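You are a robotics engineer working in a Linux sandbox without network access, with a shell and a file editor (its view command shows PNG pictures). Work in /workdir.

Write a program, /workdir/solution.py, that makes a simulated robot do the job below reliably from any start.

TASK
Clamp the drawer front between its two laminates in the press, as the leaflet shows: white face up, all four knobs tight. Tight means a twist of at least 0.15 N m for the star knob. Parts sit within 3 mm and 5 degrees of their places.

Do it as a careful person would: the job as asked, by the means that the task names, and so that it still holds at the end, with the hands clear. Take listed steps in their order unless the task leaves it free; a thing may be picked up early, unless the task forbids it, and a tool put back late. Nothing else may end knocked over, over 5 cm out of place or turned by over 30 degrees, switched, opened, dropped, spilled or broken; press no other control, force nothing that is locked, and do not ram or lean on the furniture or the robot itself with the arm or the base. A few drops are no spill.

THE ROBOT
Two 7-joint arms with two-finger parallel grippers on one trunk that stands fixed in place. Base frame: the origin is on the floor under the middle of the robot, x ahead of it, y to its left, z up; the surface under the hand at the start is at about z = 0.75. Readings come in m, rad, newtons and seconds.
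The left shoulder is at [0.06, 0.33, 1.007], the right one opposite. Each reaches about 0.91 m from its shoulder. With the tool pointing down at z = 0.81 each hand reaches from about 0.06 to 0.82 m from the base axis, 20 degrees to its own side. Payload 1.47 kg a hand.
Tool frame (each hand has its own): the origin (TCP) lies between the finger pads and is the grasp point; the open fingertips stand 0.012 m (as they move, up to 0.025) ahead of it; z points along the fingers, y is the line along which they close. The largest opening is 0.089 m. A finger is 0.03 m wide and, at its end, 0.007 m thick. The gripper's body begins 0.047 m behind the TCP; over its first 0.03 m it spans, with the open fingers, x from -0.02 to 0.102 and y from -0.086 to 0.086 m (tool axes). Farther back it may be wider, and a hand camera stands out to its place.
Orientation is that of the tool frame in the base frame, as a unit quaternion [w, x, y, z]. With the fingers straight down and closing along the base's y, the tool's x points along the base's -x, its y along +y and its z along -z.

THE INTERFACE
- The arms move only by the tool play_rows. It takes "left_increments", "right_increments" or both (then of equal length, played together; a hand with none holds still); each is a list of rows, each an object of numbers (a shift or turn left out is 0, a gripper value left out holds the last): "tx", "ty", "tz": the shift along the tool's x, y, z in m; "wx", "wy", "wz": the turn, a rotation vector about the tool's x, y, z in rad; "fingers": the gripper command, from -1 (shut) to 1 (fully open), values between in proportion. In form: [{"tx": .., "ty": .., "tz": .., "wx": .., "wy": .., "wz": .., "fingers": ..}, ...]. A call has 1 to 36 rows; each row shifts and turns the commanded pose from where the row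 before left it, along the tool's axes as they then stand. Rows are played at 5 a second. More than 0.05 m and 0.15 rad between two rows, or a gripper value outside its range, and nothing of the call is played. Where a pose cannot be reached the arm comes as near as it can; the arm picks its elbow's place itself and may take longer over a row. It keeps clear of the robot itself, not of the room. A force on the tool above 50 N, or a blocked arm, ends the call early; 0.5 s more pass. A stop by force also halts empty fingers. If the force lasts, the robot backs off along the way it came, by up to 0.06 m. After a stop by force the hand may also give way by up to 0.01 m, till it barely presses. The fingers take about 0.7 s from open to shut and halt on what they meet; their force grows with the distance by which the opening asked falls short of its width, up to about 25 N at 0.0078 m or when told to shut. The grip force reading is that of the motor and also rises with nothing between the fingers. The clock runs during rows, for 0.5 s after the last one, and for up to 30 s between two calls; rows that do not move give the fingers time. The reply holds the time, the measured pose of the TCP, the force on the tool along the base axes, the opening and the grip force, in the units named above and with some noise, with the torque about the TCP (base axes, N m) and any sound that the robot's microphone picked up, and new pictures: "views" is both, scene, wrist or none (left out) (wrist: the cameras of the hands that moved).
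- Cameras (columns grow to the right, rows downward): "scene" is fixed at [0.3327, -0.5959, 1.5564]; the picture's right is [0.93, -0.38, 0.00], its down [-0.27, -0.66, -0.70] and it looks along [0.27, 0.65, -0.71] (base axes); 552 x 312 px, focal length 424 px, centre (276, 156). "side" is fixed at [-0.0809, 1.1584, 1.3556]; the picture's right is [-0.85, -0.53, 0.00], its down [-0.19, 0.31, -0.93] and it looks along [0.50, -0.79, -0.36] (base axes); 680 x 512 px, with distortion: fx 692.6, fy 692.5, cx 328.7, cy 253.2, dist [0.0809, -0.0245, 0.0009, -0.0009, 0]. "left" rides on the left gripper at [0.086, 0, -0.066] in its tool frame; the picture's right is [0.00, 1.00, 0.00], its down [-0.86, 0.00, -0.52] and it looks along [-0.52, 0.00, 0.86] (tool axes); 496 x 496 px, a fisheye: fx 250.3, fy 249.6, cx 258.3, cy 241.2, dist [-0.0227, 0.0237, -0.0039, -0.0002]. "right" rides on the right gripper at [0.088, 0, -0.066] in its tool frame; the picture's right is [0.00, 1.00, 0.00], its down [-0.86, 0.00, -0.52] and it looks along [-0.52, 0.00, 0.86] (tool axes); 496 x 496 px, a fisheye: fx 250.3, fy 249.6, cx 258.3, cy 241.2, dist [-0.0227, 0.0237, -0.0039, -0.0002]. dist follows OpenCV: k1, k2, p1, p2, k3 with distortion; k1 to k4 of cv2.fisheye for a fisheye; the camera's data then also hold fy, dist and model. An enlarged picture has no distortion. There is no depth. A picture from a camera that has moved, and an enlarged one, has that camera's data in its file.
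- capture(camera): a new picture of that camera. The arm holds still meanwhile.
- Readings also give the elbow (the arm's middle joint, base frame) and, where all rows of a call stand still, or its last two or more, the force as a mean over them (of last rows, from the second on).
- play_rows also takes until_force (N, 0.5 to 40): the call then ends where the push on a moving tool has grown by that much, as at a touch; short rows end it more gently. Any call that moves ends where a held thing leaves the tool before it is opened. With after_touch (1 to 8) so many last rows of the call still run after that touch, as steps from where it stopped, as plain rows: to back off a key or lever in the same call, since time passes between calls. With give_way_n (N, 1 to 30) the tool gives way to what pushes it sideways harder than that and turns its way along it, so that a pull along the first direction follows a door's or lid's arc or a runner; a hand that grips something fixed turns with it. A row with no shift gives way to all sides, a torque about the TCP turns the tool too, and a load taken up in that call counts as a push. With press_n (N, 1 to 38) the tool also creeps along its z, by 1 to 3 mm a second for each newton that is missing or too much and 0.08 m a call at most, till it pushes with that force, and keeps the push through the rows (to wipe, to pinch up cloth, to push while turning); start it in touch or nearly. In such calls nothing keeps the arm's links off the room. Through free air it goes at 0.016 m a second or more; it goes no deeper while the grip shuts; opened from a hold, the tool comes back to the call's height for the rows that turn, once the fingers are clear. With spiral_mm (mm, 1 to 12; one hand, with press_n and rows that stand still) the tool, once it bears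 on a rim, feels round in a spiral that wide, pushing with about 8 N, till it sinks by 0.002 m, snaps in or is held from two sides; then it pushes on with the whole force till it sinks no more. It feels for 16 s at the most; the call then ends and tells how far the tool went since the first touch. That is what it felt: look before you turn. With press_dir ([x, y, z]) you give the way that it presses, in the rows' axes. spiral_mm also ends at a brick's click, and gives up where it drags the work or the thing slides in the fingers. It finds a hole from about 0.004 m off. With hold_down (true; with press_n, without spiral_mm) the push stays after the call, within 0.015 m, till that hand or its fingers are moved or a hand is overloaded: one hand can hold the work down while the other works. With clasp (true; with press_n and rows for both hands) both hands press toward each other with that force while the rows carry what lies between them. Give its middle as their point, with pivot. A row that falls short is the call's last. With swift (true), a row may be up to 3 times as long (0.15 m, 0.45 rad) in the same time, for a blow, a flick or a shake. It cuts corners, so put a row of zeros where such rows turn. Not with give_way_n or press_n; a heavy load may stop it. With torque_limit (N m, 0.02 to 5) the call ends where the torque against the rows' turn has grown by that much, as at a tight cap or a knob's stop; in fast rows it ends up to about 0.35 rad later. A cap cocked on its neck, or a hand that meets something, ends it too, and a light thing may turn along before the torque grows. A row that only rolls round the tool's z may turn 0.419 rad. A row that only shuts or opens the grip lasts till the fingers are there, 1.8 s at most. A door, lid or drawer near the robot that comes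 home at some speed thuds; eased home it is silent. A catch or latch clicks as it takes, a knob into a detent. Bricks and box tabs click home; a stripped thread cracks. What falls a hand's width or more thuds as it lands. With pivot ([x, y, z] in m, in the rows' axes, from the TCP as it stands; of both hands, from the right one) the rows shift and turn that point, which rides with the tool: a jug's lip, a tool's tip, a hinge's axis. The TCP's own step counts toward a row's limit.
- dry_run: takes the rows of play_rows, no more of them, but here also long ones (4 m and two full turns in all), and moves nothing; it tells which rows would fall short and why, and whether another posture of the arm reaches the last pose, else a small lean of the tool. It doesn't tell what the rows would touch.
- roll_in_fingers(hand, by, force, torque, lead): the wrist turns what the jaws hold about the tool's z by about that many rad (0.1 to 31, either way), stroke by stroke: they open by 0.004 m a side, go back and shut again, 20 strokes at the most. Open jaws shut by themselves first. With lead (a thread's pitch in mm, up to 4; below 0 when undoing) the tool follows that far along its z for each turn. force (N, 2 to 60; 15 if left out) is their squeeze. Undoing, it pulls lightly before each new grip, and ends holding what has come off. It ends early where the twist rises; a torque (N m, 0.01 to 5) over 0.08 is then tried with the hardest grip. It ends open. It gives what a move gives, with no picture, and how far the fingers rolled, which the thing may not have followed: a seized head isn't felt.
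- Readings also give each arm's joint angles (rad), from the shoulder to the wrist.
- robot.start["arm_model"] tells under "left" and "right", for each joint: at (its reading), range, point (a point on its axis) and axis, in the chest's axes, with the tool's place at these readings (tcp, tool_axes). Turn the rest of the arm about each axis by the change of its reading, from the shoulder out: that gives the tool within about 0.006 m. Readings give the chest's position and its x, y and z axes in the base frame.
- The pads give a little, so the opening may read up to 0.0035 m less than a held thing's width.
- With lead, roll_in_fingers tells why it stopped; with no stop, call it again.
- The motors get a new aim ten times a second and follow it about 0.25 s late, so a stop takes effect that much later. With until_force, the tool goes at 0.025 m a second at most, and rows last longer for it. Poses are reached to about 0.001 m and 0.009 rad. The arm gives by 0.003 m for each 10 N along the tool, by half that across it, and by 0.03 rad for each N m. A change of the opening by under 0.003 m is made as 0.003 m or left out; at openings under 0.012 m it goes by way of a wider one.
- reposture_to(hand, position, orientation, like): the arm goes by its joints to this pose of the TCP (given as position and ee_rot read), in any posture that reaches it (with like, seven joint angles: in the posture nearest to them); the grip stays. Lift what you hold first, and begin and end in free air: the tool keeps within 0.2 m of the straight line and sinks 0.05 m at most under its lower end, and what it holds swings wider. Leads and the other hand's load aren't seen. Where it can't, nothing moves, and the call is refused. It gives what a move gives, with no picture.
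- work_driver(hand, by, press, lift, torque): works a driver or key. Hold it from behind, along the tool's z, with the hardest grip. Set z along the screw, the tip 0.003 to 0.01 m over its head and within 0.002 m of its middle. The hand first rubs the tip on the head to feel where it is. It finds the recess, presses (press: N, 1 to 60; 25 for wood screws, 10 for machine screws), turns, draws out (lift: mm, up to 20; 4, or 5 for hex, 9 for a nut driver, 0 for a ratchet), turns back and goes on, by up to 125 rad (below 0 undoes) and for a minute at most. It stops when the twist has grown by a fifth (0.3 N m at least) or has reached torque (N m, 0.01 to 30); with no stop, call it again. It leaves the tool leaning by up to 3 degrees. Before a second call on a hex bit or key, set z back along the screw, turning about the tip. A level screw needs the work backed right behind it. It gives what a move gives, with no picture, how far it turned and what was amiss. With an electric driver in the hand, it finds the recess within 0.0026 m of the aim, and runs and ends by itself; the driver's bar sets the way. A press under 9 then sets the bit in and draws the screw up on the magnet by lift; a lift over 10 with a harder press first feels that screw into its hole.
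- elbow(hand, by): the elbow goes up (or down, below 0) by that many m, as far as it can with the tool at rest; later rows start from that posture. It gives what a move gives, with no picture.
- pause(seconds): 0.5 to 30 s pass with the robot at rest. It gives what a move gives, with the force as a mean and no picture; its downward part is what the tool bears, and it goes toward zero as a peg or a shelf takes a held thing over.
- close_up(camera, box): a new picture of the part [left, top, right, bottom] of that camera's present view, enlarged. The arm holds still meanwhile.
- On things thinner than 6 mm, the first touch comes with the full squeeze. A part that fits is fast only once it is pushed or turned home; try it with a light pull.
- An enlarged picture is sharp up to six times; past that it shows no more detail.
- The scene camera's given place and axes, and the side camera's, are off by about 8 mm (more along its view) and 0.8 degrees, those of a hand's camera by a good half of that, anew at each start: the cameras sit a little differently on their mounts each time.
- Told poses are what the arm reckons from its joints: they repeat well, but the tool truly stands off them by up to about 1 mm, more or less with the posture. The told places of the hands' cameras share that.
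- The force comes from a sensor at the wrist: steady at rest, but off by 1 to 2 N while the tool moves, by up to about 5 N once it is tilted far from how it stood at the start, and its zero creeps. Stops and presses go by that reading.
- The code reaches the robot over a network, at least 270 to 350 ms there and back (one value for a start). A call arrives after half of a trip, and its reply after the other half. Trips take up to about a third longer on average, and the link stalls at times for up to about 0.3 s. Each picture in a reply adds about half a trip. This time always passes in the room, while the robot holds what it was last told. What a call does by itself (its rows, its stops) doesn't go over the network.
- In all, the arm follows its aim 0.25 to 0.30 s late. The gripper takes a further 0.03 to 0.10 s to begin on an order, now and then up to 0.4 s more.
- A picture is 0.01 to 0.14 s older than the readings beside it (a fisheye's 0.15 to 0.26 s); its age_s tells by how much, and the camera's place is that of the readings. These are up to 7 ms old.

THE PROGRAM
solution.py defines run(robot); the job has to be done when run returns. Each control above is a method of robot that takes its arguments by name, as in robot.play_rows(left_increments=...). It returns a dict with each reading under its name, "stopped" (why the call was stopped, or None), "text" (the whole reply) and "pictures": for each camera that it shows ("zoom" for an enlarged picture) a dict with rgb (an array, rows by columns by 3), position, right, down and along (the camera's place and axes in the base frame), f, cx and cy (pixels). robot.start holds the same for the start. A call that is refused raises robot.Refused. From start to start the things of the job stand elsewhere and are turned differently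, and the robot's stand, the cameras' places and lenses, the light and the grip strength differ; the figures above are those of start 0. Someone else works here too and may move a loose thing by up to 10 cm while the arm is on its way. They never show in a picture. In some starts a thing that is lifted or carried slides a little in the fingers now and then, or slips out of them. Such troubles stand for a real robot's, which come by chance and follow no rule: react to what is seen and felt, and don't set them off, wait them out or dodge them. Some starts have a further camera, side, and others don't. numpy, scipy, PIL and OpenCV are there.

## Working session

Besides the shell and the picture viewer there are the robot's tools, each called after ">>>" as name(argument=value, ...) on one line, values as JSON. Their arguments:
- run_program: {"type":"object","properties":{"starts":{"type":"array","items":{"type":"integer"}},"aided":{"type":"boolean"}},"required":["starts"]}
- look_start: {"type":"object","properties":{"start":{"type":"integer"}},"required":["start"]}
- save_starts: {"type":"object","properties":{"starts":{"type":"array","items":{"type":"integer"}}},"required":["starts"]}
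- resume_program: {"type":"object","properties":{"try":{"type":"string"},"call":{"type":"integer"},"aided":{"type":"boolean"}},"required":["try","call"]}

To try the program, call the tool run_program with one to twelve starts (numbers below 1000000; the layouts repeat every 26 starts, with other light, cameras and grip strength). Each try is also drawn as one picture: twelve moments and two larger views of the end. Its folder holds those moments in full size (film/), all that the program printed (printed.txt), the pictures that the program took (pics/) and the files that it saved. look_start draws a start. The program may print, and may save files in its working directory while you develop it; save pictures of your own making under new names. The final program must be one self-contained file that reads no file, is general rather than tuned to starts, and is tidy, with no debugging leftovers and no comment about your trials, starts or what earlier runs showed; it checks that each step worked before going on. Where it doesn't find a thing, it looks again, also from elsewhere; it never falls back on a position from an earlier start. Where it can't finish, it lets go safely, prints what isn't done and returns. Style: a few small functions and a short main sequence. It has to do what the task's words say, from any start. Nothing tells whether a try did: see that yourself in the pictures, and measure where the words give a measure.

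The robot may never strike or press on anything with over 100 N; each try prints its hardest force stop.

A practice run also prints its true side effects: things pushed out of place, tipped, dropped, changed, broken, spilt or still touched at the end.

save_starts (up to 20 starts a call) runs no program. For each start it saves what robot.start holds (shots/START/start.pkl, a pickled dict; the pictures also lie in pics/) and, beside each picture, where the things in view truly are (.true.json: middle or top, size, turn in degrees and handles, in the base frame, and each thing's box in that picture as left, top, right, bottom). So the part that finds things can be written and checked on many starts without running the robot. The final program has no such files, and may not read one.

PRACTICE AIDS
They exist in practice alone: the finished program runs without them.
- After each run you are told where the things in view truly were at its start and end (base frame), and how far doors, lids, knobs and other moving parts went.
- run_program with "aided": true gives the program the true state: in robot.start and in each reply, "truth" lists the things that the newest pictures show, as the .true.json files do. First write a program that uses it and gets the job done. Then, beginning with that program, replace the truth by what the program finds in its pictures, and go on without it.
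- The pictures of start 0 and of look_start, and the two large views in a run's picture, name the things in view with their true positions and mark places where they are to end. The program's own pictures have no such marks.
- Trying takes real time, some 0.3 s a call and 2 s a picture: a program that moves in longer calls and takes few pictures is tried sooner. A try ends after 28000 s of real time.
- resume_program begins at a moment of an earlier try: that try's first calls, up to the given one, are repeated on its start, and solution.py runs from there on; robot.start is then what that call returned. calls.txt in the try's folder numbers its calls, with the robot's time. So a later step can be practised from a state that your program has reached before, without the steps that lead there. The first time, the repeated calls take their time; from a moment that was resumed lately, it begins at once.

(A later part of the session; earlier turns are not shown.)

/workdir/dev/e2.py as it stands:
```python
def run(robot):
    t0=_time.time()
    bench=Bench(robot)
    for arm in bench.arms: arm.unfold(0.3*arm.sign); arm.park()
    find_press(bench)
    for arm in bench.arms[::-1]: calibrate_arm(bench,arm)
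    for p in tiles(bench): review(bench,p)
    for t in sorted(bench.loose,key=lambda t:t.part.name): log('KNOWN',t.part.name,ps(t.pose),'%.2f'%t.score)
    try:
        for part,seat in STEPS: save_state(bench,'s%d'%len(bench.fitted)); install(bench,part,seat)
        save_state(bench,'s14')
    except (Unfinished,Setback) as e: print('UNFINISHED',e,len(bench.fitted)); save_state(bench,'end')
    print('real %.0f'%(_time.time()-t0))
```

```bash
cd /workdir && wc -l dev/a_vision.py dev/b_arm.py dev/c_job.py dev/d_dbg.py dev/e2.py && cat dev/a_vision.py
```

```text
  395 dev/a_vision.py
  198 dev/b_arm.py
  330 dev/c_job.py
   53 dev/d_dbg.py
   13 dev/e2.py
  989 total
"""Loads the laminate press as its leaflet shows and tightens the four star knobs.

Everything is located with the hand cameras, by fitting the edges of simple solid models.
Poses are 4 x 4 matrices in the base frame; a part's origin is the middle of its underside.
"""
from dataclasses import dataclass, field
from itertools import product

import cv2
import numpy as np
from numpy.linalg import inv, norm
from scipy.optimize import least_squares
from scipy.spatial.transform import Rotation

TABLE, BOARD = 0.750, 0.768


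# ---------------------------------------------------------------- geometry

def frame(x=0.0, y=0.0, z=0.0, yaw=0.0, pitch=0.0, roll=0.0):
    return pose_of([x, y, z], Rotation.from_euler("ZYX", [yaw, pitch, roll]))


def pose_of(position, rotation):
    pose = np.eye(4)
    pose[:3, :3], pose[:3, 3] = rotation.as_matrix(), position
    return pose


def twist(vector):
    return pose_of(vector[:3], Rotation.from_rotvec(vector[3:]))


def untwist(pose):
    return np.r_[pose[:3, 3], Rotation.from_matrix(pose[:3, :3]).as_rotvec()]


def moved(pose, points):
    return np.asarray(points) @ pose[:3, :3].T + pose[:3, 3]


def raised(pose, by):
    return frame(z=by) @ pose


def heading(vector):
    return np.arctan2(vector[1], vector[0])


def apart(a, b):
    return norm(a[:2, 3] - b[:2, 3])


def behind(eye, points, low, high):
    """Which points a box hides from the eye."""
    rays = points - eye + 1e-12
    a, b = (low - eye) / rays, (high - eye) / rays
    enter, leave = np.minimum(a, b).max(1), np.maximum(a, b).min(1)
    return (enter < leave) & (enter < 1) & (leave > 0)


class Prism:
    """An upright solid, or a hole, with a counter-clockwise outline."""

    def __init__(self, ring, tangents, low, high, hole=False):
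        self.ring, self.low, self.high, self.hole = ring, low, high, hole
        self.tangents = np.c_[tangents / norm(tangents, axis=1)[:, None], np.zeros(len(ring))]
        self.box = np.r_[ring.min(0), low] + 5e-4, np.r_[ring.max(0), high] - 5e-4

    def rim(self, z):
        return np.c_[self.ring, np.full(len(self.ring), z)]

    def edges(self, eye):
        """Rows of point and direction along the edges that show from the eye."""
        facing = np.cross(eye - self.rim(0), self.tangents)[:, 2] > 0
        facing &= not self.hole
        rows = [np.c_[self.rim(self.high), self.tangents][facing | (eye[2] > self.high)],
                np.c_[self.rim(self.low), self.tangents][(facing | (eye[2] < self.low)) & (self.low < self.high)]]
        heights = np.arange(self.low + 0.002, self.high - 0.001, 0.003)
        for i in np.flatnonzero(facing != np.roll(facing, 1)):
            corner = (self.ring[i] + self.ring[i - 1]) / 2
            rows.append(np.reshape([[*corner, z, 0, 0, 1] for z in heights], (-1, 6)))
        return np.vstack(rows)


def block(length, width, low, high, at=(0, 0)):
    corners = np.array([[1, 1], [-1, 1], [-1, -1], [1, -1], [1, 1]]) * [length / 2, width / 2] + at
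    sides = [np.linspace(a, b, int(np.clip(norm(b - a) / 0.003, 8, 30))) for a, b in zip(corners, corners[1:])]
    return Prism(np.vstack(sides), np.vstack([np.gradient(side, axis=0) for side in sides]), low, high)


def disc(radius, low, high, at=(0, 0), lobes=0.0, hole=False):
    angle = np.linspace(0, 2 * np.pi, 60 if radius > 0.005 else 20, endpoint=False)
    ring = (radius - lobes * np.cos(6 * angle))[:, None] * np.c_[np.sin(-angle), np.cos(angle)] + at
    return Prism(ring, np.roll(ring, -1, 0) - np.roll(ring, 1, 0), low, high, hole)


@dataclass(eq=False)
class Part:
    name: str
    solids: list
    width: float = 0.0      # between the jaws, which close along the part's y
    tips: float = 0.0015    # height of the fingertips over the part's underside
    ways: int = 2           # turns about the vertical that look alike
    spins: tuple = (0, 180)  # turns about the vertical, in degrees, at which it can be taken
    lying: np.ndarray = field(default_factory=frame)    # frame of the solids

    def __post_init__(self):
        self.points = moved(self.lying, np.vstack([s.rim(z) for s in self.solids
                                                   for z in np.linspace(s.low, s.high, 3)]))
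        self.height = self.points[:, 2].max()
        self.radius = norm(self.points[:, :2], axis=1).max()
        self.grain = float(np.clip(self.radius / 25, 0.0006, 0.0016))

    def hides(self, eye, points, but=None):
        eye, points = moved(inv(self.lying), eye), moved(inv(self.lying), points)
        hidden = [behind(eye, points, *s.box) for s in self.solids if s is not but and not s.hole]
        return np.any(hidden + [np.zeros(len(points), bool)], axis=0)

    def edges(self, eye):
        """Points and directions of the edges that show from the eye, all in the part's frame."""
        points, directions = [], []
        for solid in self.solids:
            rows = solid.edges(moved(inv(self.lying), eye))
            rows = rows[~self.hides(eye, moved(self.lying, rows[:, :3]), but=solid)]
            points.append(moved(self.lying, rows[:, :3]))
            directions.append(rows[:, 3:] @ self.lying[:3, :3].T)
        return np.vstack(points), np.vstack(directions)


@dataclass(eq=False)
class Thing:
    part: Part
    pose: np.ndarray
    score: float = 1.0

    def points(self):
        return moved(self.pose, self.part.points)

    def covers(self, other):
        """Whether the other's middle lies within this thing's outline."""
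        return (abs((inv(self.pose) @ other.pose)[:2, 3]) < self.part.points[:, :2].max(0) + 0.004).all()


# ---------------------------------------------------------------- the kit

STUDS = [(0.048, 0.045), (-0.048, 0.045), (0.048, -0.045), (-0.048, -0.045)]
STUD_TOP, GUIDE_TOP = 0.110, 0.059
PRESS = Part("press", [block(0.132, 0.200, 0.022, 0.022), block(0.056, 0.172, 0.032, 0.032),
                       *[block(0.070, 0.0052, 0.059, 0.059, (0, y)) for y in (-0.0916, 0.0916)],
                       *[disc(0.004, 0.030, STUD_TOP - 0.001, at) for at in STUDS]])
LOADED_PRESS = Part("press without its bed", PRESS.solids[:1] + PRESS.solids[2:])
STUD = Part("stud", [disc(0.004, 0.097, STUD_TOP - 0.001), disc(0.003, STUD_TOP, STUD_TOP)])
KIT_BOARD = Part("board", [block(0.49, 0.74, TABLE - BOARD, 0, (0.125, 0))])
ANY_WAY = tuple(range(0, 360, 15))
BROWN = Part("brown laminate", [block(0.170, 0.056, 0, 0.0015)], 0.056, -0.003)
FRONT = Part("drawer front", [block(0.170, 0.056, 0, 0.015)], 0.056, 0.003)
WHITE = Part("white laminate", [block(0.170, 0.056, 0, 0.0015)], 0.056, -0.003)
BLOCK = Part("red block", [block(0.170, 0.056, 0, 0.018)], 0.056, 0.004)
BAR = Part("bar", [block(0.126, 0.022, 0, 0.018),
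                   *[disc(0.0047, 0, 0.018, (x, 0), hole=True) for x in (-0.048, 0.048)]], 0.022, 0.004)
SPACER = Part("spacer", [disc(0.011, 0, 0.010), disc(0.0047, 0, 0.010, hole=True)], 0.022, 0.0015, 60, ANY_WAY)
ON_EDGE = Part("spacer on edge", SPACER.solids, 0.022, spins=(0, 8, -8, 180, 188, 172),
               lying=frame(-0.005, 0, 0.011, pitch=np.pi / 2))
KNOB = Part("knob", [disc(0.0168, 0.010, 0.022, lobes=0.0022), disc(0.010, 0, 0.010),
                     disc(0.0046, 0, 0.022, hole=True)], 0.038, 0.008, 6, ANY_WAY)

COLOURS = {BROWN: (111, 89, 74), FRONT: (199, 191, 163), WHITE: (220, 231, 238), BLOCK: (170, 99, 88)}

# Where each part goes, in the press's frame, in the leaflet's order.
STEPS = [(BROWN, frame(z=0.032, yaw=np.pi / 2)), (FRONT, frame(z=0.0335, yaw=np.pi / 2)),
         (WHITE, frame(z=0.0485, yaw=np.pi / 2)), (BLOCK, frame(z=0.050, yaw=np.pi / 2)),
         *[(BAR, frame(y=y, z=0.068)) for y in (0.045, -0.045)],
         *[(SPACER, frame(*at, 0.086)) for at in STUDS], *[(KNOB, frame(*at, 0.102)) for at in STUDS]]

# The heights that each part may lie on.
RISERS = BOARD + 0.010
LEVELS = {BROWN: [RISERS], FRONT: [RISERS], WHITE: [RISERS], BLOCK: [RISERS], BAR: [BOARD, TABLE],
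          SPACER: [BOARD, TABLE], ON_EDGE: [BOARD, TABLE], KNOB: [BOARD, TABLE]}

# Points on the leaflet behind the press and on the rim of the board under both, in the press's frame.
LEAFLET = [[0.177 + 0.5 * up, y, 0.866 * up] for up in np.linspace(0, 0.3, 21) for y in np.linspace(-0.21, 0.21, 29)]
BOARD_RIM = [[x, y, 0] for x, y in [*product([-0.12], np.linspace(-0.37, 0.37, 150)),
                                    *product(np.linspace(-0.12, 0.37, 100), [-0.37, 0.37])]]


def fingertip(opening):
    """How far the fingertips stand ahead of the TCP."""
    return np.interp(opening, [0, 0.022, 0.036, 0.055, 0.07, 0.089], [0.0245, 0.025, 0.0243, 0.022, 0.0186, 0.012])


def hand_boxes(opening):
    """Corners of boxes round the hand, in the tool frame; the last two hold the camera."""
    tip, jaw = fingertip(opening), opening / 2
    link = np.linspace([0, jaw + 0.011, tip - 0.050], [0, 0.048 + 0.4 * opening, tip - 0.069 - 0.2 * opening], 7)
    finger = np.array([[[-0.015, jaw, tip - 0.010], [0.015, jaw + 0.008, tip]],
                       [[-0.015, jaw, -0.047], [0.015, jaw + 0.014, tip - 0.010]],
                       *[[point - [0.007, 0.005, 0.005], point + [0.007, 0.005, 0.005]] for point in link]])
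    rest = [[[-0.022, -0.053, -0.080], [0.024, 0.053, -0.047]], [[-0.055, -0.058, -0.25], [0.04, 0.058, -0.08]],
            [[0.040, -0.010, -0.140], [0.075, 0.010, -0.090]], [[0.074, -0.018, -0.11], [0.114, 0.018, -0.060]]]
    return np.vstack([finger, np.sort(finger * [1, -1, 1], axis=1), rest])


# ---------------------------------------------------------------- vision

class View:
    """An enlarged picture from a hand camera, with the hand's state at that moment."""

    def __init__(self, picture, mount, tool, opening):
        axes = np.transpose([picture[key] for key in ("right", "down", "along")])
        self.told = pose_of(picture["position"], Rotation.from_matrix(axes))
        self.camera = self.told @ mount
        self.eye, self.tool, self.opening = self.camera[:3, 3], tool, opening
        self.focal, self.centre = picture["f"], np.array([picture["cx"], picture["cy"]])
        self.image, self.blurred = np.sqrt(np.asarray(picture["rgb"], np.float32)), {}

    def pixels(self, points, camera=None):
        local = moved(inv(self.camera if camera is None else camera), points)
        return local[..., :2] / np.maximum(local[..., 2:], 1e-3) * self.focal + self.centre

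    def pixel_size(self, point):
        return abs(moved(inv(self.camera), point)[2]) / self.focal

    def colours(self, points, blur=0.8):
        """Colours at a two-dimensional array of points."""
        u, blur = self.pixels(points).astype(np.float32), round(blur, 1)
        if blur not in self.blurred:
            self.blurred[blur] = cv2.GaussianBlur(self.image, (0, 0), blur)
        return cv2.remap(self.blurred[blur], u[..., 0], u[..., 1], cv2.INTER_LINEAR, borderMode=cv2.BORDER_REPLICATE)

    def shows(self, points, others=()):
        """Which points are in the picture and hidden neither by the hand nor by the other things."""
        u = self.pixels(points)
        seen = ((u > 3) & (u < np.array(self.image.shape[1::-1]) - 4)).all(1)
        eye, local = moved(inv(self.tool), self.eye), moved(inv(self.tool), points)
        for low, high in hand_boxes(self.opening)[:-3]:
            seen &= ~behind(eye, local, low - 0.001, high + 0.001)
        for other in others:
            seen &= ~other.part.hides(moved(inv(other.pose), self.eye), moved(inv(other.pose), points))
        return seen


def edge_responses(view, centre, z, grain, half):
    """A level map round the centre of how well the picture shows an edge, for 12 edge directions."""
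    x, y = np.mgrid[-half:half + 1, -half:half + 1] * grain
    points = np.dstack([x + centre[0], y + centre[1], np.full(x.shape, z)])
    ortho = view.colours(points, max(0.7, 0.6 * grain / view.pixel_size(points[half, half])))
    gradient = np.gradient(ortho, axis=0) + 1j * np.gradient(ortho, axis=1)
    doubled = (gradient ** 2).sum(2)
    coarse = points[::4, ::4]
    shown = view.shows(coarse.reshape(-1, 3)).reshape(coarse.shape[:2])
    doubled *= cv2.resize(shown.astype(np.float32), x.shape) / (abs(doubled) + 0.06)
    return [cv2.GaussianBlur(-(doubled * np.exp(-2j * angle)).real.astype(np.float32), (0, 0), 0.8)
            for angle in np.arange(12) * np.pi / 12]


def scan(view, part, centre, span, count):
    """The likeliest poses of a part that stands at the centre's height, up to span from it."""
    half, margin, maps = int(span / part.grain), int(part.radius / part.grain) + 2, {}
    yaws = np.arange(0, 2 * np.pi / part.ways, 3 * part.grain / part.radius)
    scores = np.zeros((len(yaws), 2 * half + 1, 2 * half + 1), np.float32)
    ray = (centre - view.eye) / (centre - view.eye)[2]
    for score, yaw in zip(scores, yaws):
        turn = frame(yaw=yaw)
        if part is ON_EDGE and abs(ray @ turn[:3, 0]) < 0.25:
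            continue
        points, directions = (moved(turn, x) for x in part.edges(moved(inv(turn), view.eye - centre)))
        directions = directions - directions[:, 2:] * ray
        clear = norm(directions, axis=1) > 0.2
        cells = np.round(points[clear] / [part.grain, part.grain, 0.002]).astype(int) + [margin, margin, 0]
        for (i, j, level), k in zip(cells, np.round(heading(directions[clear].T) * 12 / np.pi).astype(int) % 12):
            if level not in maps:
                maps[level] = edge_responses(view, centre, centre[2] + 0.002 * level, part.grain, half + margin)
            score += maps[level][k][i:i + 2 * half + 1, j:j + 2 * half + 1]
        score /= len(cells)
    best, poses = scores.max(0), []
    while len(poses) < count and best.max() > 0.15:
        i, j = np.unravel_index(best.argmax(), best.shape)
        poses.append(frame(*(centre + np.array([i - half, j - half, 0]) * part.grain), yaws[scores[:, i, j].argmax()]))
        cv2.circle(best, (int(j), int(i)), 10, 0, -1)
    return poses


def edges_in(view, part, pose, others):
    """A part's edge points that the view shows, with the picture's directions along and across the edges."""
    points, along = part.edges(moved(inv(pose), view.eye))
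    points, along = moved(pose, points), along @ pose[:3, :3].T
    seen = view.shows(points, others)
    seen &= seen.sum() > max(12, 0.15 * len(seen))
    rays = points[seen] - view.eye
    across = np.cross(along[seen], rays)
    along = np.cross(rays, across)
    return points[seen], *(x / (norm(x, axis=1)[:, None] + 1e-12) for x in (along, across))


def edge_offsets(view, points, directions, normals, reach):
    """How far along each normal the picture's nearest clear edge lies, and whether there is one."""
    size = view.pixel_size(points.mean(0))
    width = max(size, 1.5e-4)
    reach = max(reach, 2 * width)
    steps = np.arange(-reach - width, reach + 1.25 * width, width / 2)
    line = points[:, None] + steps[None, :, None] * normals[:, None]
    profile = np.mean([view.colours(line + k * width * directions[:, None], 0.8 * width / size)
                       for k in (-3, -1.5, 0, 1.5, 3)], axis=0)
    slope, steps = norm(profile[:, 2:] - profile[:, :-2], axis=2), steps[1:-1]
    before, peak, after = slope[:, :-2], slope[:, 1:-1], slope[:, 2:]
    merit = np.sqrt(peak) * (peak >= before) * (peak >= after) * np.exp(-(steps[1:-1] / reach) ** 2)
    at = np.arange(len(points)), merit.argmax(1)
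    fraction = (before - after)[at] / np.minimum(2 * (before - 2 * peak + after)[at], -1e-6)
    return steps[1:-1][at[1]] + fraction.clip(-1, 1) * width / 2, (merit[at] > 0) & (peak[at] > 0.22)


def agreement(view, thing, others=()):
    """How well the picture shows a thing's edges: on the whole, and along their weakest stretch. 1 is best."""
    points, along, across = edges_in(view, thing.part, thing.pose, others)
    if not len(points):
        return 0.0, 0.0
    size = view.pixel_size(points.mean(0))
    width = max(size, 2e-4)
    grid = [points + width * (i * across + j * along) for i in range(-2, 3) for j in range(-2, 3)]
    patch = view.colours(np.array(grid), 0.8 * width / size).reshape(5, 5, -1, 3)
    a = np.average(((patch[2:, 1:-1] - patch[:-2, 1:-1]) ** 2).sum(3).mean(1), 0, [1, 2, 1])
    b = np.average(((patch[1:-1, 2:] - patch[1:-1, :-2]) ** 2).sum(3).mean(1), 0, [1, 2, 1])
    each, stretch = (a - b) / (a + b + 0.1), max(3, len(points) // 6)
    return each.mean(), np.convolve(each, np.ones(stretch) / stretch, "valid").min()


def fit(view, part, start, slack, reach=0.003, others=()):
    """Draws a part's edges onto the picture's. Slack is the doubt in each of the six ways the start may be off."""
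    shift, pose, stiffness = np.zeros(6), start, np.diag(np.array(slack) ** -2.0)
    for span in np.geomspace(reach, 0.0008, 6):
        points, along, across = edges_in(view, part, pose, others)
        if not len(points):
            break
        offsets, found = edge_offsets(view, points, along, across, span)
        across = across @ pose[:3, :3]
        jacobian, step = np.c_[across, np.cross(moved(inv(pose), points), across)], np.zeros(6)
        for _ in range(6):
            misses = offsets - jacobian @ step
            weighted = jacobian.T * found / (1 + (1.5 * misses / span) ** 2) ** 2 / (len(points) * 1e-4 ** 2)
            step = np.linalg.solve(weighted @ jacobian + stiffness, weighted @ offsets - stiffness @ shift)
        shift += step
        pose = start @ twist(shift)
    return Thing(part, pose, agreement(view, Thing(part, pose), others)[0])


def colour_fits(view, thing):
    """Whether the top of a slab looks more like its own kind than like the other slabs."""
    if thing.part not in COLOURS:
        return True
    top = moved(thing.pose, thing.part.points * [0.7, 0.7, 0] + [0, 0, thing.part.height])
    seen = np.median(view.colours(top[None], 2.0)[0], axis=0) ** 2 + 1

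    def unlike(part):
        red, green, blue = np.log(seen / COLOURS[part])
        return norm([red - green, blue - green, 0.15 * green])

    return min(COLOURS, key=unlike) is thing.part


def detect(view, part, centre, span, count, others):
    """Things of one part that lie at the centre's height, the clearest first."""
    found = []
    for start in scan(view, part, centre, span, count):
        thing = fit(view, part, start, [0.005, 0.005, 0.0004, 0.002, 0.002, 0.2], 2.5 * part.grain, others)
        thing.pose = frame(*thing.pose[:2, 3], centre[2], heading(thing.pose[:, 0]))
        thing.score = np.mean(agreement(view, thing, others))
        if thing.score > (0.5 if part.radius > 0.03 else 0.4) and view.shows(thing.points()).mean() > 0.9 and view.shows(thing.points(), others).mean() > 0.5 and colour_fits(view, thing):
            found.append(thing)
    return sorted(found, key=lambda thing: -thing.score)


def spot_press(view, centre, span):
    """The press as a camera sees it whose seat on the hand is not yet known, or None."""
    fits = [fit(view, PRESS, start, [0.01, 0.01, 0.01, 0.01, 0.01, 0.05], 0.005)
            for z in (-0.006, 0.0, 0.006) for start in scan(view, PRESS, np.r_[centre[:2], BOARD + z], span, 1)]
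    best = max(fits, key=lambda thing: thing.score, default=None)
    if best is None or best.score < 0.5:
        return None
    return best.pose if best.pose[0, 0] > 0 else best.pose @ frame(yaw=np.pi)


def calibrate(sightings):
    """The camera's true seat and the press's pose, from (view, press as seen) at several turns of the hand."""
    points = PRESS.points[::7]

    def misses(x):
        press = moved(frame(x[6], x[7], BOARD, x[8]), points)
        rows = [(view.pixels(press, view.told @ twist(x[:6])) - view.pixels(moved(seen, points))).ravel()
                for view, seen in sightings]
        return np.concatenate(rows + [x[:6] / [0.003, 0.003, 0.003, 0.005, 0.005, 0.005]])

    first = sightings[0][1]
    x = least_squares(misses, np.r_[np.zeros(6), first[:2, 3], heading(first[:, 0])], x_scale=1e-3, loss="soft_l1").x
    return twist(x[:6]), frame(x[6], x[7], BOARD, x[8]), np.mean(abs(misses(x)))
```

```bash
cd /workdir && cat dev/b_arm.py
```

```text
# ---------------------------------------------------------------- arms

CRUISE = 0.945      # height of the TCP at which a held part clears the loaded press
STILL = {"tx": 0.0}


class Setback(Exception):
    """A step went wrong and may be tried again."""


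class Unfinished(Exception):
    """The job can't go on."""


def level_unit(angle):
    return np.array([np.cos(angle), np.sin(angle)])


def fingers(opening):
    return {"fingers": float(np.clip(opening / 0.0445 - 1, -1, 1))}


def tool_at(x, y, z, yaw, lean=0.0):
    """Fingers down, the camera on the side that yaw points to, the fingers leaning that way."""
    return frame(x, y, z, yaw, -lean, np.pi)


class Arm:
    def __init__(self, robot, side):
        self.robot, self.side, self.sign = robot, side, 1 if side == "left" else -1
        self.shoulder = robot.start["chest position"] + np.array([0.06, 0.33 * self.sign, 0])
        self.lens = robot.start["pictures"][side]
        self.note(robot.start)
        self.seat = inv(self.tool) @ View(self.lens, np.eye(4), self.tool, self.opening).told
        self.mount, self.parked = np.eye(4), False

    def note(self, reply):
        """Keeps a reply's readings, and tells whether its call ran to the end."""
        w, x, y, z = reply[self.side + "_ee_rot"]
        self.tool = pose_of(reply[self.side + "_position"], Rotation.from_quat([x, y, z, w]))
        self.opening, self.reply = reply[self.side + "_width"], reply
        return not reply["stopped"]

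    def swing(self, tool):
        """The wrist's turn: 0 with the camera away from the shoulder, its ends near half a turn."""
        return (heading(tool[:, 0]) - heading(tool[:3, 3] - self.shoulder) + np.pi) % (2 * np.pi) - np.pi

    def spare(self, tool):
        """How much farther the arm could stretch at this pose."""
        along = tool[:3, 2]
        flange = tool[:3, 3] - 0.2465 * along - self.shoulder
        out = flange - (flange @ along) * along
        return 0.640 - norm(flange - 0.076 * out / norm(out))

    def play(self, rows, **options):
        self.parked = False
        return all(self.note(self.robot.play_rows(**{self.side + "_increments": rows[i:i + 36]}, **options))
                   for i in range(0, len(rows), 36))

    def rows_through(self, goals, step):
        """Rows along straight lines through the goals, with the wrist turning the way that it can."""
        def numbers(tool):
            _, pitch, roll = Rotation.from_matrix(tool[:3, :3] * [1, -1, -1]).as_euler("ZYX")
            return np.r_[tool[:3, 3], heading(tool[:3, 3] - self.shoulder) + self.swing(tool), pitch, roll + np.pi]

        stops, poses = [numbers(tool) for tool in (self.tool, *goals)], [self.tool]
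        for a, b in zip(stops, stops[1:]):
            count = int(max(norm((b - a)[:3]) / step, abs(b - a)[3:].sum() / 0.14)) + 1
            poses += [frame(*x) for x in np.linspace(a, b, count + 1)[1:]]
        return [dict(zip(("tx", "ty", "tz", "wx", "wy", "wz"), untwist(inv(a) @ b).tolist()))
                for a, b in zip(poses, poses[1:])]

    def move(self, *goals):
        if not self.play(self.rows_through(goals, 0.035) + [STILL] * 2):
            raise Setback(f"the {self.side} arm was stopped: {self.reply['stopped']}")
        if norm((goals[-1] - self.tool)[:3, 3]) > 0.012:
            raise Setback(f"the {self.side} arm fell short")

    def travel(self, goal, opening=None):
        """Up to cruising height, across, and down to the goal."""
        turn, lift = self.reply[self.side + "_joint angles"][:2]
        if (lift < 0.05 or abs(turn) > 1.7) and norm((goal[:3, 3] - self.shoulder)[:2]) > 0.48:
            self.unfold(heading(goal[:3, 3] - self.shoulder), self.swing(goal))
        ends = [raised(tool, max(0.0, CRUISE - tool[2, 3])) for tool in (self.tool, goal)]
        self.move(*ends, goal)
        if opening is not None and abs(opening - self.opening) > 0.002:
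            self.jaws(opening)

    def settle(self, goal):
        """Goes to a nearby goal as exactly as the joints allow."""
        for _ in range(3):
            self.move(goal)
            if apart(self.tool, goal) < 4e-4:
                return

    def lower(self, goal, force=5):
        """Goes gently toward the goal until it touches something. Returns how far above the goal it is."""
        self.play(self.rows_through([goal], 0.003), until_force=force)
        return self.tool[2, 3] - goal[2, 3]

    def feel_in(self):
        """Feels round for the way on, where a hole has come down beside its stud."""
        self.play([STILL] * 5, press_n=8, spiral_mm=4, press_dir=(-self.tool[2, :3]).tolist())

    def jaws(self, opening):
        self.play([fingers(opening)])

    def park(self):
        if not self.parked:
            self.travel(tool_at(0.38, 0.50 * self.sign, 1.04, 0.3 * self.sign))
            self.parked = True

    def unfold(self, out, swing=0.0):
        """Brings the elbow up and ahead, high over the bench: a folded arm would wind up on reaching out."""
        self.move(raised(self.tool, max(0.0, 1.01 - self.tool[2, 3])))
        tool = tool_at(*self.shoulder[:2] + 0.51 * level_unit(out), 1.03, out + np.clip(swing, -2.5, 2.5))
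        x, y, z, w = Rotation.from_matrix(tool[:3, :3]).as_quat().tolist()
        try:
            reply = self.robot.reposture_to(hand=self.side, position=tool[:3, 3].tolist(), orientation=[w, x, y, z],
                                            like=[0.0, 0.3, 0.0, 1.8, 0.0, 1.2, float(swing * self.sign)])
        except self.robot.Refused:
            return
        if not self.note(reply):
            raise Setback(f"the {self.side} arm was stopped: {reply['stopped']}")

    def overlook(self, point, height, swing=0.0, aside=0.0):
        """Brings the camera to that height over the point, or aside of it, as nearly as the arm reaches."""
        out = heading(point - self.shoulder)
        lean = 0.0 if aside else 0.25 * max(np.cos(swing), 0.2)
        for back in np.arange(0, 0.4, 0.02):
            eye = point[:2] + aside * level_unit(out + swing) - back * level_unit(out)
            tool = tool_at(*eye, BOARD + height, out + swing, lean) @ frame(*-self.seat[:3, 3])
            tool = tool @ frame(yaw=self.swing(tool) - np.clip(self.swing(tool), -2.8, 2.8))
            if self.spare(tool) > 0.01:
                break
        self.travel(tool, 0.089)

    def look(self, points, margin):
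        """A view that just takes in the points, with a margin in metres round them."""
        local = moved(inv(self.tool @ self.seat @ self.mount), points)
        rays, pad = local[:, :2] / np.maximum(local[:, 2:], 0.02), margin / np.median(norm(local, axis=1))
        (left, top), (right, bottom) = (rays.min(0) - pad).clip(-1.6, 0.9), (rays.max(0) + pad).clip(-0.9, 1.6)
        x, y = (left + right) / 2, (top + bottom) / 2
        sides = np.array([[left, y], [x, top], [right, y], [x, bottom]])
        off = norm(sides, axis=1)[:, None] + 1e-9
        pixels = sides * np.arctan(off) / off * self.lens["f"] + [self.lens["cx"], self.lens["cy"]]
        box = pixels[range(4), [0, 1, 0, 1]].clip(0, self.lens["rgb"].shape[0])
        picture = self.robot.close_up(camera=self.side, box=box.round().tolist())["pictures"]["zoom"]
        return View(picture, self.mount, self.tool, self.opening)

    def look_round(self, point, span):
        return self.look(point + span * np.array([[1, 0, 0], [-1, 0, 0], [0, 1, 0], [0, -1, 0]]), 0.0)


# ---------------------------------------------------------------- grasps

# The fingers' lean, where along the fingertips' edge the part's middle lies, and their tilt toward one jaw.
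FITTING_STYLES = [(0, 0, 0), (0, -0.007, 0), (0, 0.007, 0), (0.2, -0.008, 0), (0.38, -0.009, 0), (0.55, -0.009, 0)]
# These only serve to bring a part to where it can be taken properly.
SHIFTING_STYLES = {ON_EDGE: [(0, -0.011, 0), (0, 0.011, 0)], BAR: list(product((0, 0.3), [0], (-0.25, 0.25)))}
GAP = 0.013     # the jaws open this much wider than the part


def grasp_of(part, style):
    """The tool's pose in the frame of the part that it holds."""
    lean, offset, tilt = style
    height = part.tips + (0.015 + offset) * np.sin(lean) + 0.016 * abs(tilt)
    return frame(z=height, roll=tilt) @ tool_at(0, 0, 0, 0, lean) @ frame(-offset, 0, -fingertip(part.width))


def room(tool, opening, obstacles):
    """The least distance between the hand and the obstacle points that stand higher than its fingertips."""
    lowest = moved(tool, [[x, 0, fingertip(opening)] for x in (-0.015, 0.015)])[:, 2].min()
    local = moved(inv(tool), obstacles[obstacles[:, 2] > lowest - 5e-4])[:, None]
    boxes = hand_boxes(opening)
    return norm(np.maximum(0, np.maximum(boxes[:, 0] - local, local - boxes[:, 1])), axis=2).min(initial=0.1)


def merit(arm, tool, opening, obstacles):
    """How well a pose suits the arm and its surroundings; below 0 it won't do."""
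    spare = min(arm.spare(tool), arm.spare(raised(tool, CRUISE - tool[2, 3])))
    swing, lean = abs(arm.swing(tool)), abs(np.arcsin(tool[2, 0]))
    if spare < 0 or swing > (2.92 if lean < 0.1 else 1.9):
        return -1.0
    clear = room(tool, opening, obstacles)
    if clear < 0.0012:
        return -1.0
    return 1 + 200 * min(clear, 0.005) + 60 * min(clear, 0.012) + 15 * min(spare, 0.02) - 1.2 * lean - 0.03 * swing ** 2


def best_spin(arm, thing, grasp, obstacles):
    """The best of the turns about the vertical for a grasp of a thing, as (merit, turn)."""
    near = obstacles[norm(obstacles - thing.pose[:3, 3], axis=1) < 0.24]
    turns = [frame(yaw=np.radians(spin)) for spin in thing.part.spins]
    merits = [merit(arm, thing.pose @ turn @ grasp, thing.part.width + GAP, near) for turn in turns]
    return max(merits), turns[int(np.argmax(merits))]
```

```bash
cd /workdir && cat dev/c_job.py
```

```text
# ---------------------------------------------------------------- finding things

class Bench:
    """The arms, and what is known of the press and the parts."""

    def __init__(self, robot):
        self.arms = [Arm(robot, "left"), Arm(robot, "right")]
        self.press = None
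        self.loose, self.doubted = [], []
        self.fitted = []    # their poses are in the press's frame

    def use(self, arm):
        for other in self.arms:
            if other is not arm:
                other.park()
        return arm

    def nearest_arm(self, point):
        return self.use(min(self.arms, key=lambda arm: norm((point - arm.shoulder)[:2]) + 0.03 * arm.parked))

    def stack(self):
        return [Thing(thing.part, self.press @ thing.pose) for thing in self.fitted]

    def screens(self):
        """The things that may hide a loose part."""
        return [Thing(KIT_BOARD, self.press), *self.stack()]

    def obstacles(self, but=None):
        things = [Thing(PRESS, self.press), *self.stack(), *self.loose]
        return np.vstack([moved(self.press, LEAFLET + BOARD_RIM)] + [t.points()[::2] for t in things if t is not but])

    def at_hand(self, part):
        return [thing for thing in self.loose if thing.part.solids is part.solids]

    def missing(self, part):
        return sum(kind.solids is part.solids for kind, _ in STEPS[len(self.fitted):]) - len(self.at_hand(part))

    def may_lie(self, thing):
        """Whether there is something to lie on at the thing's place and height."""
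        x, y, _ = moved(inv(self.press), thing.pose[:3, 3])
        on_board, in_press = -0.12 < x < 0.37 and abs(y) < 0.37, abs(x) < 0.07 and abs(y) < 0.105
        return on_board == (thing.pose[2, 3] > TABLE + 0.005) and not in_press


def find_press(bench):
    for x, y in product((0.60, 0.48, 0.72), (0.12, 0.30, -0.06, -0.24, 0.48, -0.42)):
        point = np.array([x, y, BOARD])
        arm = bench.nearest_arm(point)
        arm.overlook(point, 0.33)
        bench.press = spot_press(arm.look_round(point, 0.23), point, 0.14)
        if bench.press is not None:
            return
    raise Unfinished("the press wasn't found")


def calibrate_arm(bench, arm):
    """Finds how the hand's camera sits, by looking at the press from several places and turns of the hand."""
    sightings = []
    for swing, y in ((2.1, 0), (1.1, 0), (0, 0.06), (0, -0.06), (-1.1, 0), (-2.1, 0), (-1.6, 0), (-0.5, 0), (0.5, 0), (1.6, 0)):
        bench.use(arm).overlook(moved(bench.press, [0, y, 0]), 0.26, swing)
        view = arm.look(moved(bench.press, PRESS.points), 0.02)
        seen = spot_press(view, bench.press[:3, 3], 0.04)
        if seen is not None:
            sightings.append((view, seen))
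        if len(sightings) == 6:
            break
    if len(sightings) < 3:
        raise Unfinished(f"the {arm.side} camera doesn't make out the press")
    arm.mount, bench.press, _ = calibrate(sightings)


def review(bench, point, slant=None):
    """Looks at the area round a point, from above or on a slant from that side, and notes what lies there."""
    arm = bench.nearest_arm(point)
    parts = [part for part in LEVELS if bench.missing(part) + len(bench.at_hand(part))]
    if slant is None:
        arm.overlook(point, 0.27)
        span, parts = 0.16, [part for part in parts if part is not ON_EDGE]
    else:
        arm.overlook(point, 0.26, slant * arm.sign, 0.17)
        span = 0.11
    view = arm.look_round(point, span)
    found = [thing for part in parts for z in LEVELS[part]
             for thing in detect(view, part, np.r_[point[:2], z], span, 6, bench.screens()) if bench.may_lie(thing)
             and (thing.score > 0.7 or not any(d.part is part and apart(d.pose, thing.pose) < 0.005 for d in bench.doubted))]
    known, bench.loose = sorted(bench.loose + found, key=lambda thing: -thing.score), []
    for thing in known:
        if not any(thing.covers(other) or other.covers(thing) for other in bench.loose):
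            bench.loose.append(thing)


def tiles(bench):
    return [moved(bench.press, [x, y, 0]) for k, y in enumerate((0.28, 0.12, -0.06, -0.22, -0.37))
            for x in (-0.11, 0.01, 0.13)[::(-1) ** k]]


def hunt(bench, part, near):
    """Looks from ever farther places and other sides until all things of a part are found."""
    places = sorted(tiles(bench), key=lambda point: norm(point - near))
    looks = [(near, None)] + [(point, slant) for point in places for slant in (None, 1.7, 2.7, -2.2)]
    for point, slant in looks:
        if bench.missing(part) <= 0:
            return
        review(bench, point, slant)


# ---------------------------------------------------------------- moving things

def free_spot(bench, part):
    """A place on the table in front of the board where one hand can leave a part for the other."""
    spots = [bench.press @ frame(-0.175, y, TABLE - BOARD, np.pi / 2) for y in (-0.05, 0.03, 0.11, -0.13)]
    others = np.vstack([[9, 9, 0]] + [thing.points() for thing in bench.loose])
    return max(spots, key=lambda spot: min(norm((others - spot[:3, 3])[:, :2], axis=1).min(), part.radius + 0.06))


@dataclass
class Plan:
    arm: Arm
    thing: Thing
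    grasp: np.ndarray
    direct: bool    # whether the grasp also serves for fitting the thing
    roomy: bool
    merit: float


def plans_for(bench, thing, seat):
    part, obstacles = thing.part, bench.obstacles(but=thing)
    fitting_styles = [] if part is ON_EDGE else FITTING_STYLES
    for arm, style in product(bench.arms, fitting_styles + SHIFTING_STYLES.get(part, [])):
        grasp = grasp_of(part, style)
        taking, turn = best_spin(arm, thing, grasp, obstacles)
        if taking > 0:
            fitting = best_spin(arm, Thing(part, bench.press @ seat), grasp, obstacles)[0]
            direct = fitting > 0 and style in fitting_styles
            roomy = room(thing.pose @ turn @ grasp, part.width + GAP, obstacles) > 0.004
            yield Plan(arm, thing, turn @ grasp, direct, roomy, taking + direct * (fitting + 1) - 15 * abs(style[1]))


def choose(bench, part, seat):
    """The plan to go on with. Far things go first, as the press gets ever more in their way."""
    def rank(plan):
        far = min(norm(plan.thing.pose[:3, 3] - arm.shoulder) for arm in bench.arms)
        return plan.roomy, plan.direct, far * plan.roomy, plan.merit

    plans = [plan for thing in bench.at_hand(part) for plan in plans_for(bench, thing, seat)]
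    if not plans:
        bench.loose = [thing for thing in bench.loose if thing not in bench.at_hand(part)]
        raise Setback(f"no {part.name} can be taken")
    return max(plans, key=rank)


def look_again(bench, arm, thing):
    """Renews a thing's pose from just above it."""
    found = detect(arm.look(thing.points(), 0.025), thing.part, thing.pose[:3, 3], 0.02, 3, bench.screens())
    if not found:
        bench.loose.remove(thing)
        bench.doubted.append(thing)
        raise Setback(f"the {thing.part.name} isn't where it was seen")
    period = 2 * np.pi / thing.part.ways
    turn = heading((inv(thing.pose) @ found[0].pose)[:, 0])
    thing.pose = found[0].pose @ frame(yaw=-period * round(turn / period))


def holds(arm, part):
    return abs(arm.opening - part.width) < 0.0045


def pick(bench, arm, thing, grasp):
    part = thing.part
    bench.use(arm).travel(raised(thing.pose @ grasp, 0.055), part.width + GAP)
    look_again(bench, arm, thing)
    tool = thing.pose @ grasp
    if merit(arm, tool, part.width + GAP, bench.obstacles(but=thing)) < 0:
        raise Setback(f"the {part.name} needs another grasp")
    arm.settle(raised(tool, 0.035))
    bench.loose.remove(thing)
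    if arm.lower(tool) > 0.002:
        raise Setback(f"the fingers met something on their way to the {part.name}")
    arm.jaws(part.width - 0.009)
    if not holds(arm, part):
        raise Setback(f"the fingers didn't get the {part.name}")
    arm.move(raised(arm.tool, 0.02))


def let_go(arm, part):
    arm.jaws(part.width + 0.011)
    arm.move(raised(arm.tool, 0.055))


def in_hand(arm, part, grasp):
    """The grasp as it really is."""
    expected = Thing(part, arm.tool @ inv(grasp))
    view = arm.look(expected.points(), 0.012)
    held = fit(view, part, expected.pose, [0.004, 0.004, 0.001, 0.02, 0.02, 0.05], 0.003)
    if held.score < 0.5 or not holds(arm, part):
        raise Setback(f"the {part.name} isn't in the hand as it was taken")
    return inv(held.pose) @ arm.tool


def set_down(bench, arm, part, grasp, spot):
    """Leaves the held part at a spot. A spacer that stood on edge is tipped, so that it falls flat."""
    if part is ON_EDGE:
        tool = tool_at(*spot[:3, 3], heading(spot[:3, 3] - arm.shoulder), 0.8 if inv(grasp)[0, 3] < 0 else -0.55)
        tool = raised(tool, spot[2, 3] - moved(tool @ inv(grasp), part.points)[:, 2].min())
        thing = Thing(SPACER, frame(*(tool @ inv(grasp))[:2, 3], spot[2, 3]))
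    else:
        thing = Thing(part, spot @ best_spin(arm, Thing(part, spot), grasp, bench.obstacles())[1])
        tool = thing.pose @ grasp
    arm.travel(raised(tool, 0.025))
    arm.lower(raised(tool, -0.003), 3)
    let_go(arm, part)
    bench.loose.append(thing)


def sight_press(bench, arm, held, seat):
    """The press's pose as this hand sees it from where it is; judged by the one stud that a ring goes on."""
    mark = Thing(STUD, bench.press @ frame(*seat[:2, 3])) if held.part in (SPACER, KNOB) else Thing(LOADED_PRESS, bench.press)
    view = arm.look(mark.points(), 0.008)
    seen = fit(view, mark.part, mark.pose, [0.002, 0.002, 0.0003, 0.002, 0.002, 0.01], 0.003, [held, *bench.stack()])
    return seen.pose @ inv(mark.pose) @ bench.press if seen.score > 0.45 else bench.press


def seat_by_feel(arm, part, goal, entry):
    """Lowers the held part to its goal, which lies that far under the way in. Tells whether it got there."""
    for _ in range(3):
        short = arm.lower(raised(goal, -0.002)) - 0.002
        if short > entry - 0.003 and part not in COLOURS:
            arm.feel_in()
            short = arm.tool[2, 3] - goal[2, 3]
        if short < 0.003 + max(0.0, -1.5 * part.tips):
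            return True
        goal[:2, 3] = arm.tool[:2, 3]
    return False


def insert(bench, arm, part, grasp, seat):
    """Puts the held part into its seat, given in the press's frame, and lets go of it there."""
    seat = seat @ best_spin(arm, Thing(part, bench.press @ seat), grasp, bench.obstacles())[1]
    entry = (GUIDE_TOP if part in COLOURS else STUD_TOP) - seat[2, 3]
    for _ in range(3):
        arm.travel(raised(bench.press @ seat @ grasp, STUD_TOP + (0.028 if part in (SPACER, KNOB) else 0.016) - seat[2, 3]))
        grasp = in_hand(arm, part, grasp)
        goal = sight_press(bench, arm, Thing(part, arm.tool @ inv(grasp)), seat) @ seat @ grasp
        arm.move(raised(goal, entry + 0.012))
        arm.settle(raised(goal, entry + 0.004))
        if seat_by_feel(arm, part, goal, entry):
            let_go(arm, part)
            return seat
    raise Setback(f"the {part.name} doesn't go down to its seat")


def confirm(bench, arm, part, seat):
    """Checks by eye that a part lies in its seat, and notes it as fitted."""
    meant = Thing(part, bench.press @ seat)
    view = arm.look(meant.points(), 0.012)
    seen = fit(view, part, meant.pose, [0.002, 0.002, 0.001, 0.01, 0.01, 0.1], 0.002, [Thing(PRESS, bench.press)])
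    if seen.score < 0.5 or norm((seen.pose - meant.pose)[:3, 3]) > 0.003 or not colour_fits(view, seen):
        raise Setback(f"the {part.name} isn't seen in its seat")
    bench.fitted.append(Thing(part, seat))


def install(bench, part, seat):
    near = np.mean([thing.pose[:3, 3] for thing in bench.at_hand(part)] or [bench.press[:3, 3]], axis=0)
    for _ in range(6):
        try:
            hunt(bench, part, near)
            plan = choose(bench, part, seat)
            arm, thing, grasp, direct = plan.arm, plan.thing, plan.grasp, plan.direct
            near = thing.pose[:3, 3]
            pick(bench, arm, thing, grasp)
            if direct:
                confirm(bench, arm, part, insert(bench, arm, part, grasp, seat))
                return
            set_down(bench, arm, thing.part, grasp, free_spot(bench, part))
        except Setback as setback:
            print(f"Trying again: {setback}.")
            if "where it was seen" not in str(setback):
                raise Unfinished(str(setback))
    raise Unfinished(f"the {part.name} couldn't be fitted")


# ---------------------------------------------------------------- tightening

SWEEP, TIGHT = 2.4, 0.33


def take_knob(bench, knob):
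    """Brings an open hand down round a knob that sits on its stud, with the wrist wound back."""
    point = (bench.press @ knob.pose)[:3, 3]
    arm = bench.nearest_arm(point)
    tool = frame(*point, heading(point - arm.shoulder) + SWEEP) @ grasp_of(KNOB, FITTING_STYLES[0])
    arm.travel(raised(tool, 0.025), KNOB.width + GAP)
    arm.settle(raised(tool, 0.02))
    if arm.lower(tool) > 0.003:
        raise Setback("the fingers met something on their way to a knob")
    return arm


def turn_knob(bench, knob, strokes, step, torque):
    """Turns a knob down in strokes of twelve steps till it resists with that torque. Returns the angle, or None."""
    arm, turned, tight = take_knob(bench, knob), 0.0, False
    for _ in range(strokes):
        arm.jaws(KNOB.width - 0.009)
        if not holds(arm, KNOB):
            raise Setback("a knob isn't on its stud")
        start = arm.swing(arm.tool)
        tight = not arm.play([{"tz": 0.0024 * step}] + [{"wz": step}] * 12, torque_limit=torque)
        turned += start - arm.swing(arm.tool)
        arm.jaws(KNOB.width + GAP)
        if tight:
            break
        arm.play([{"wz": -step}] * 12)
    knob.pose = raised(knob.pose, -0.00125 * turned / (2 * np.pi))
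    arm.move(raised(arm.tool, 0.03))
    return turned if tight else None


def tighten(bench):
    """Runs the knobs down evenly, so that the bars stay level, and tightens them crosswise till none gives."""
    knobs = [bench.fitted[i] for i in (-4, -1, -3, -2)]
    for strokes in (7, 3):
        for knob in knobs:
            turn_knob(bench, knob, strokes, 2 * SWEEP / 12, 0.15)
    for _ in range(4):
        angles = [turn_knob(bench, knob, 3, 0.08, TIGHT) for knob in knobs]
        if all(angle is not None and angle < 0.6 for angle in angles):
            return
    raise Unfinished("the knobs don't all hold their twist")
```

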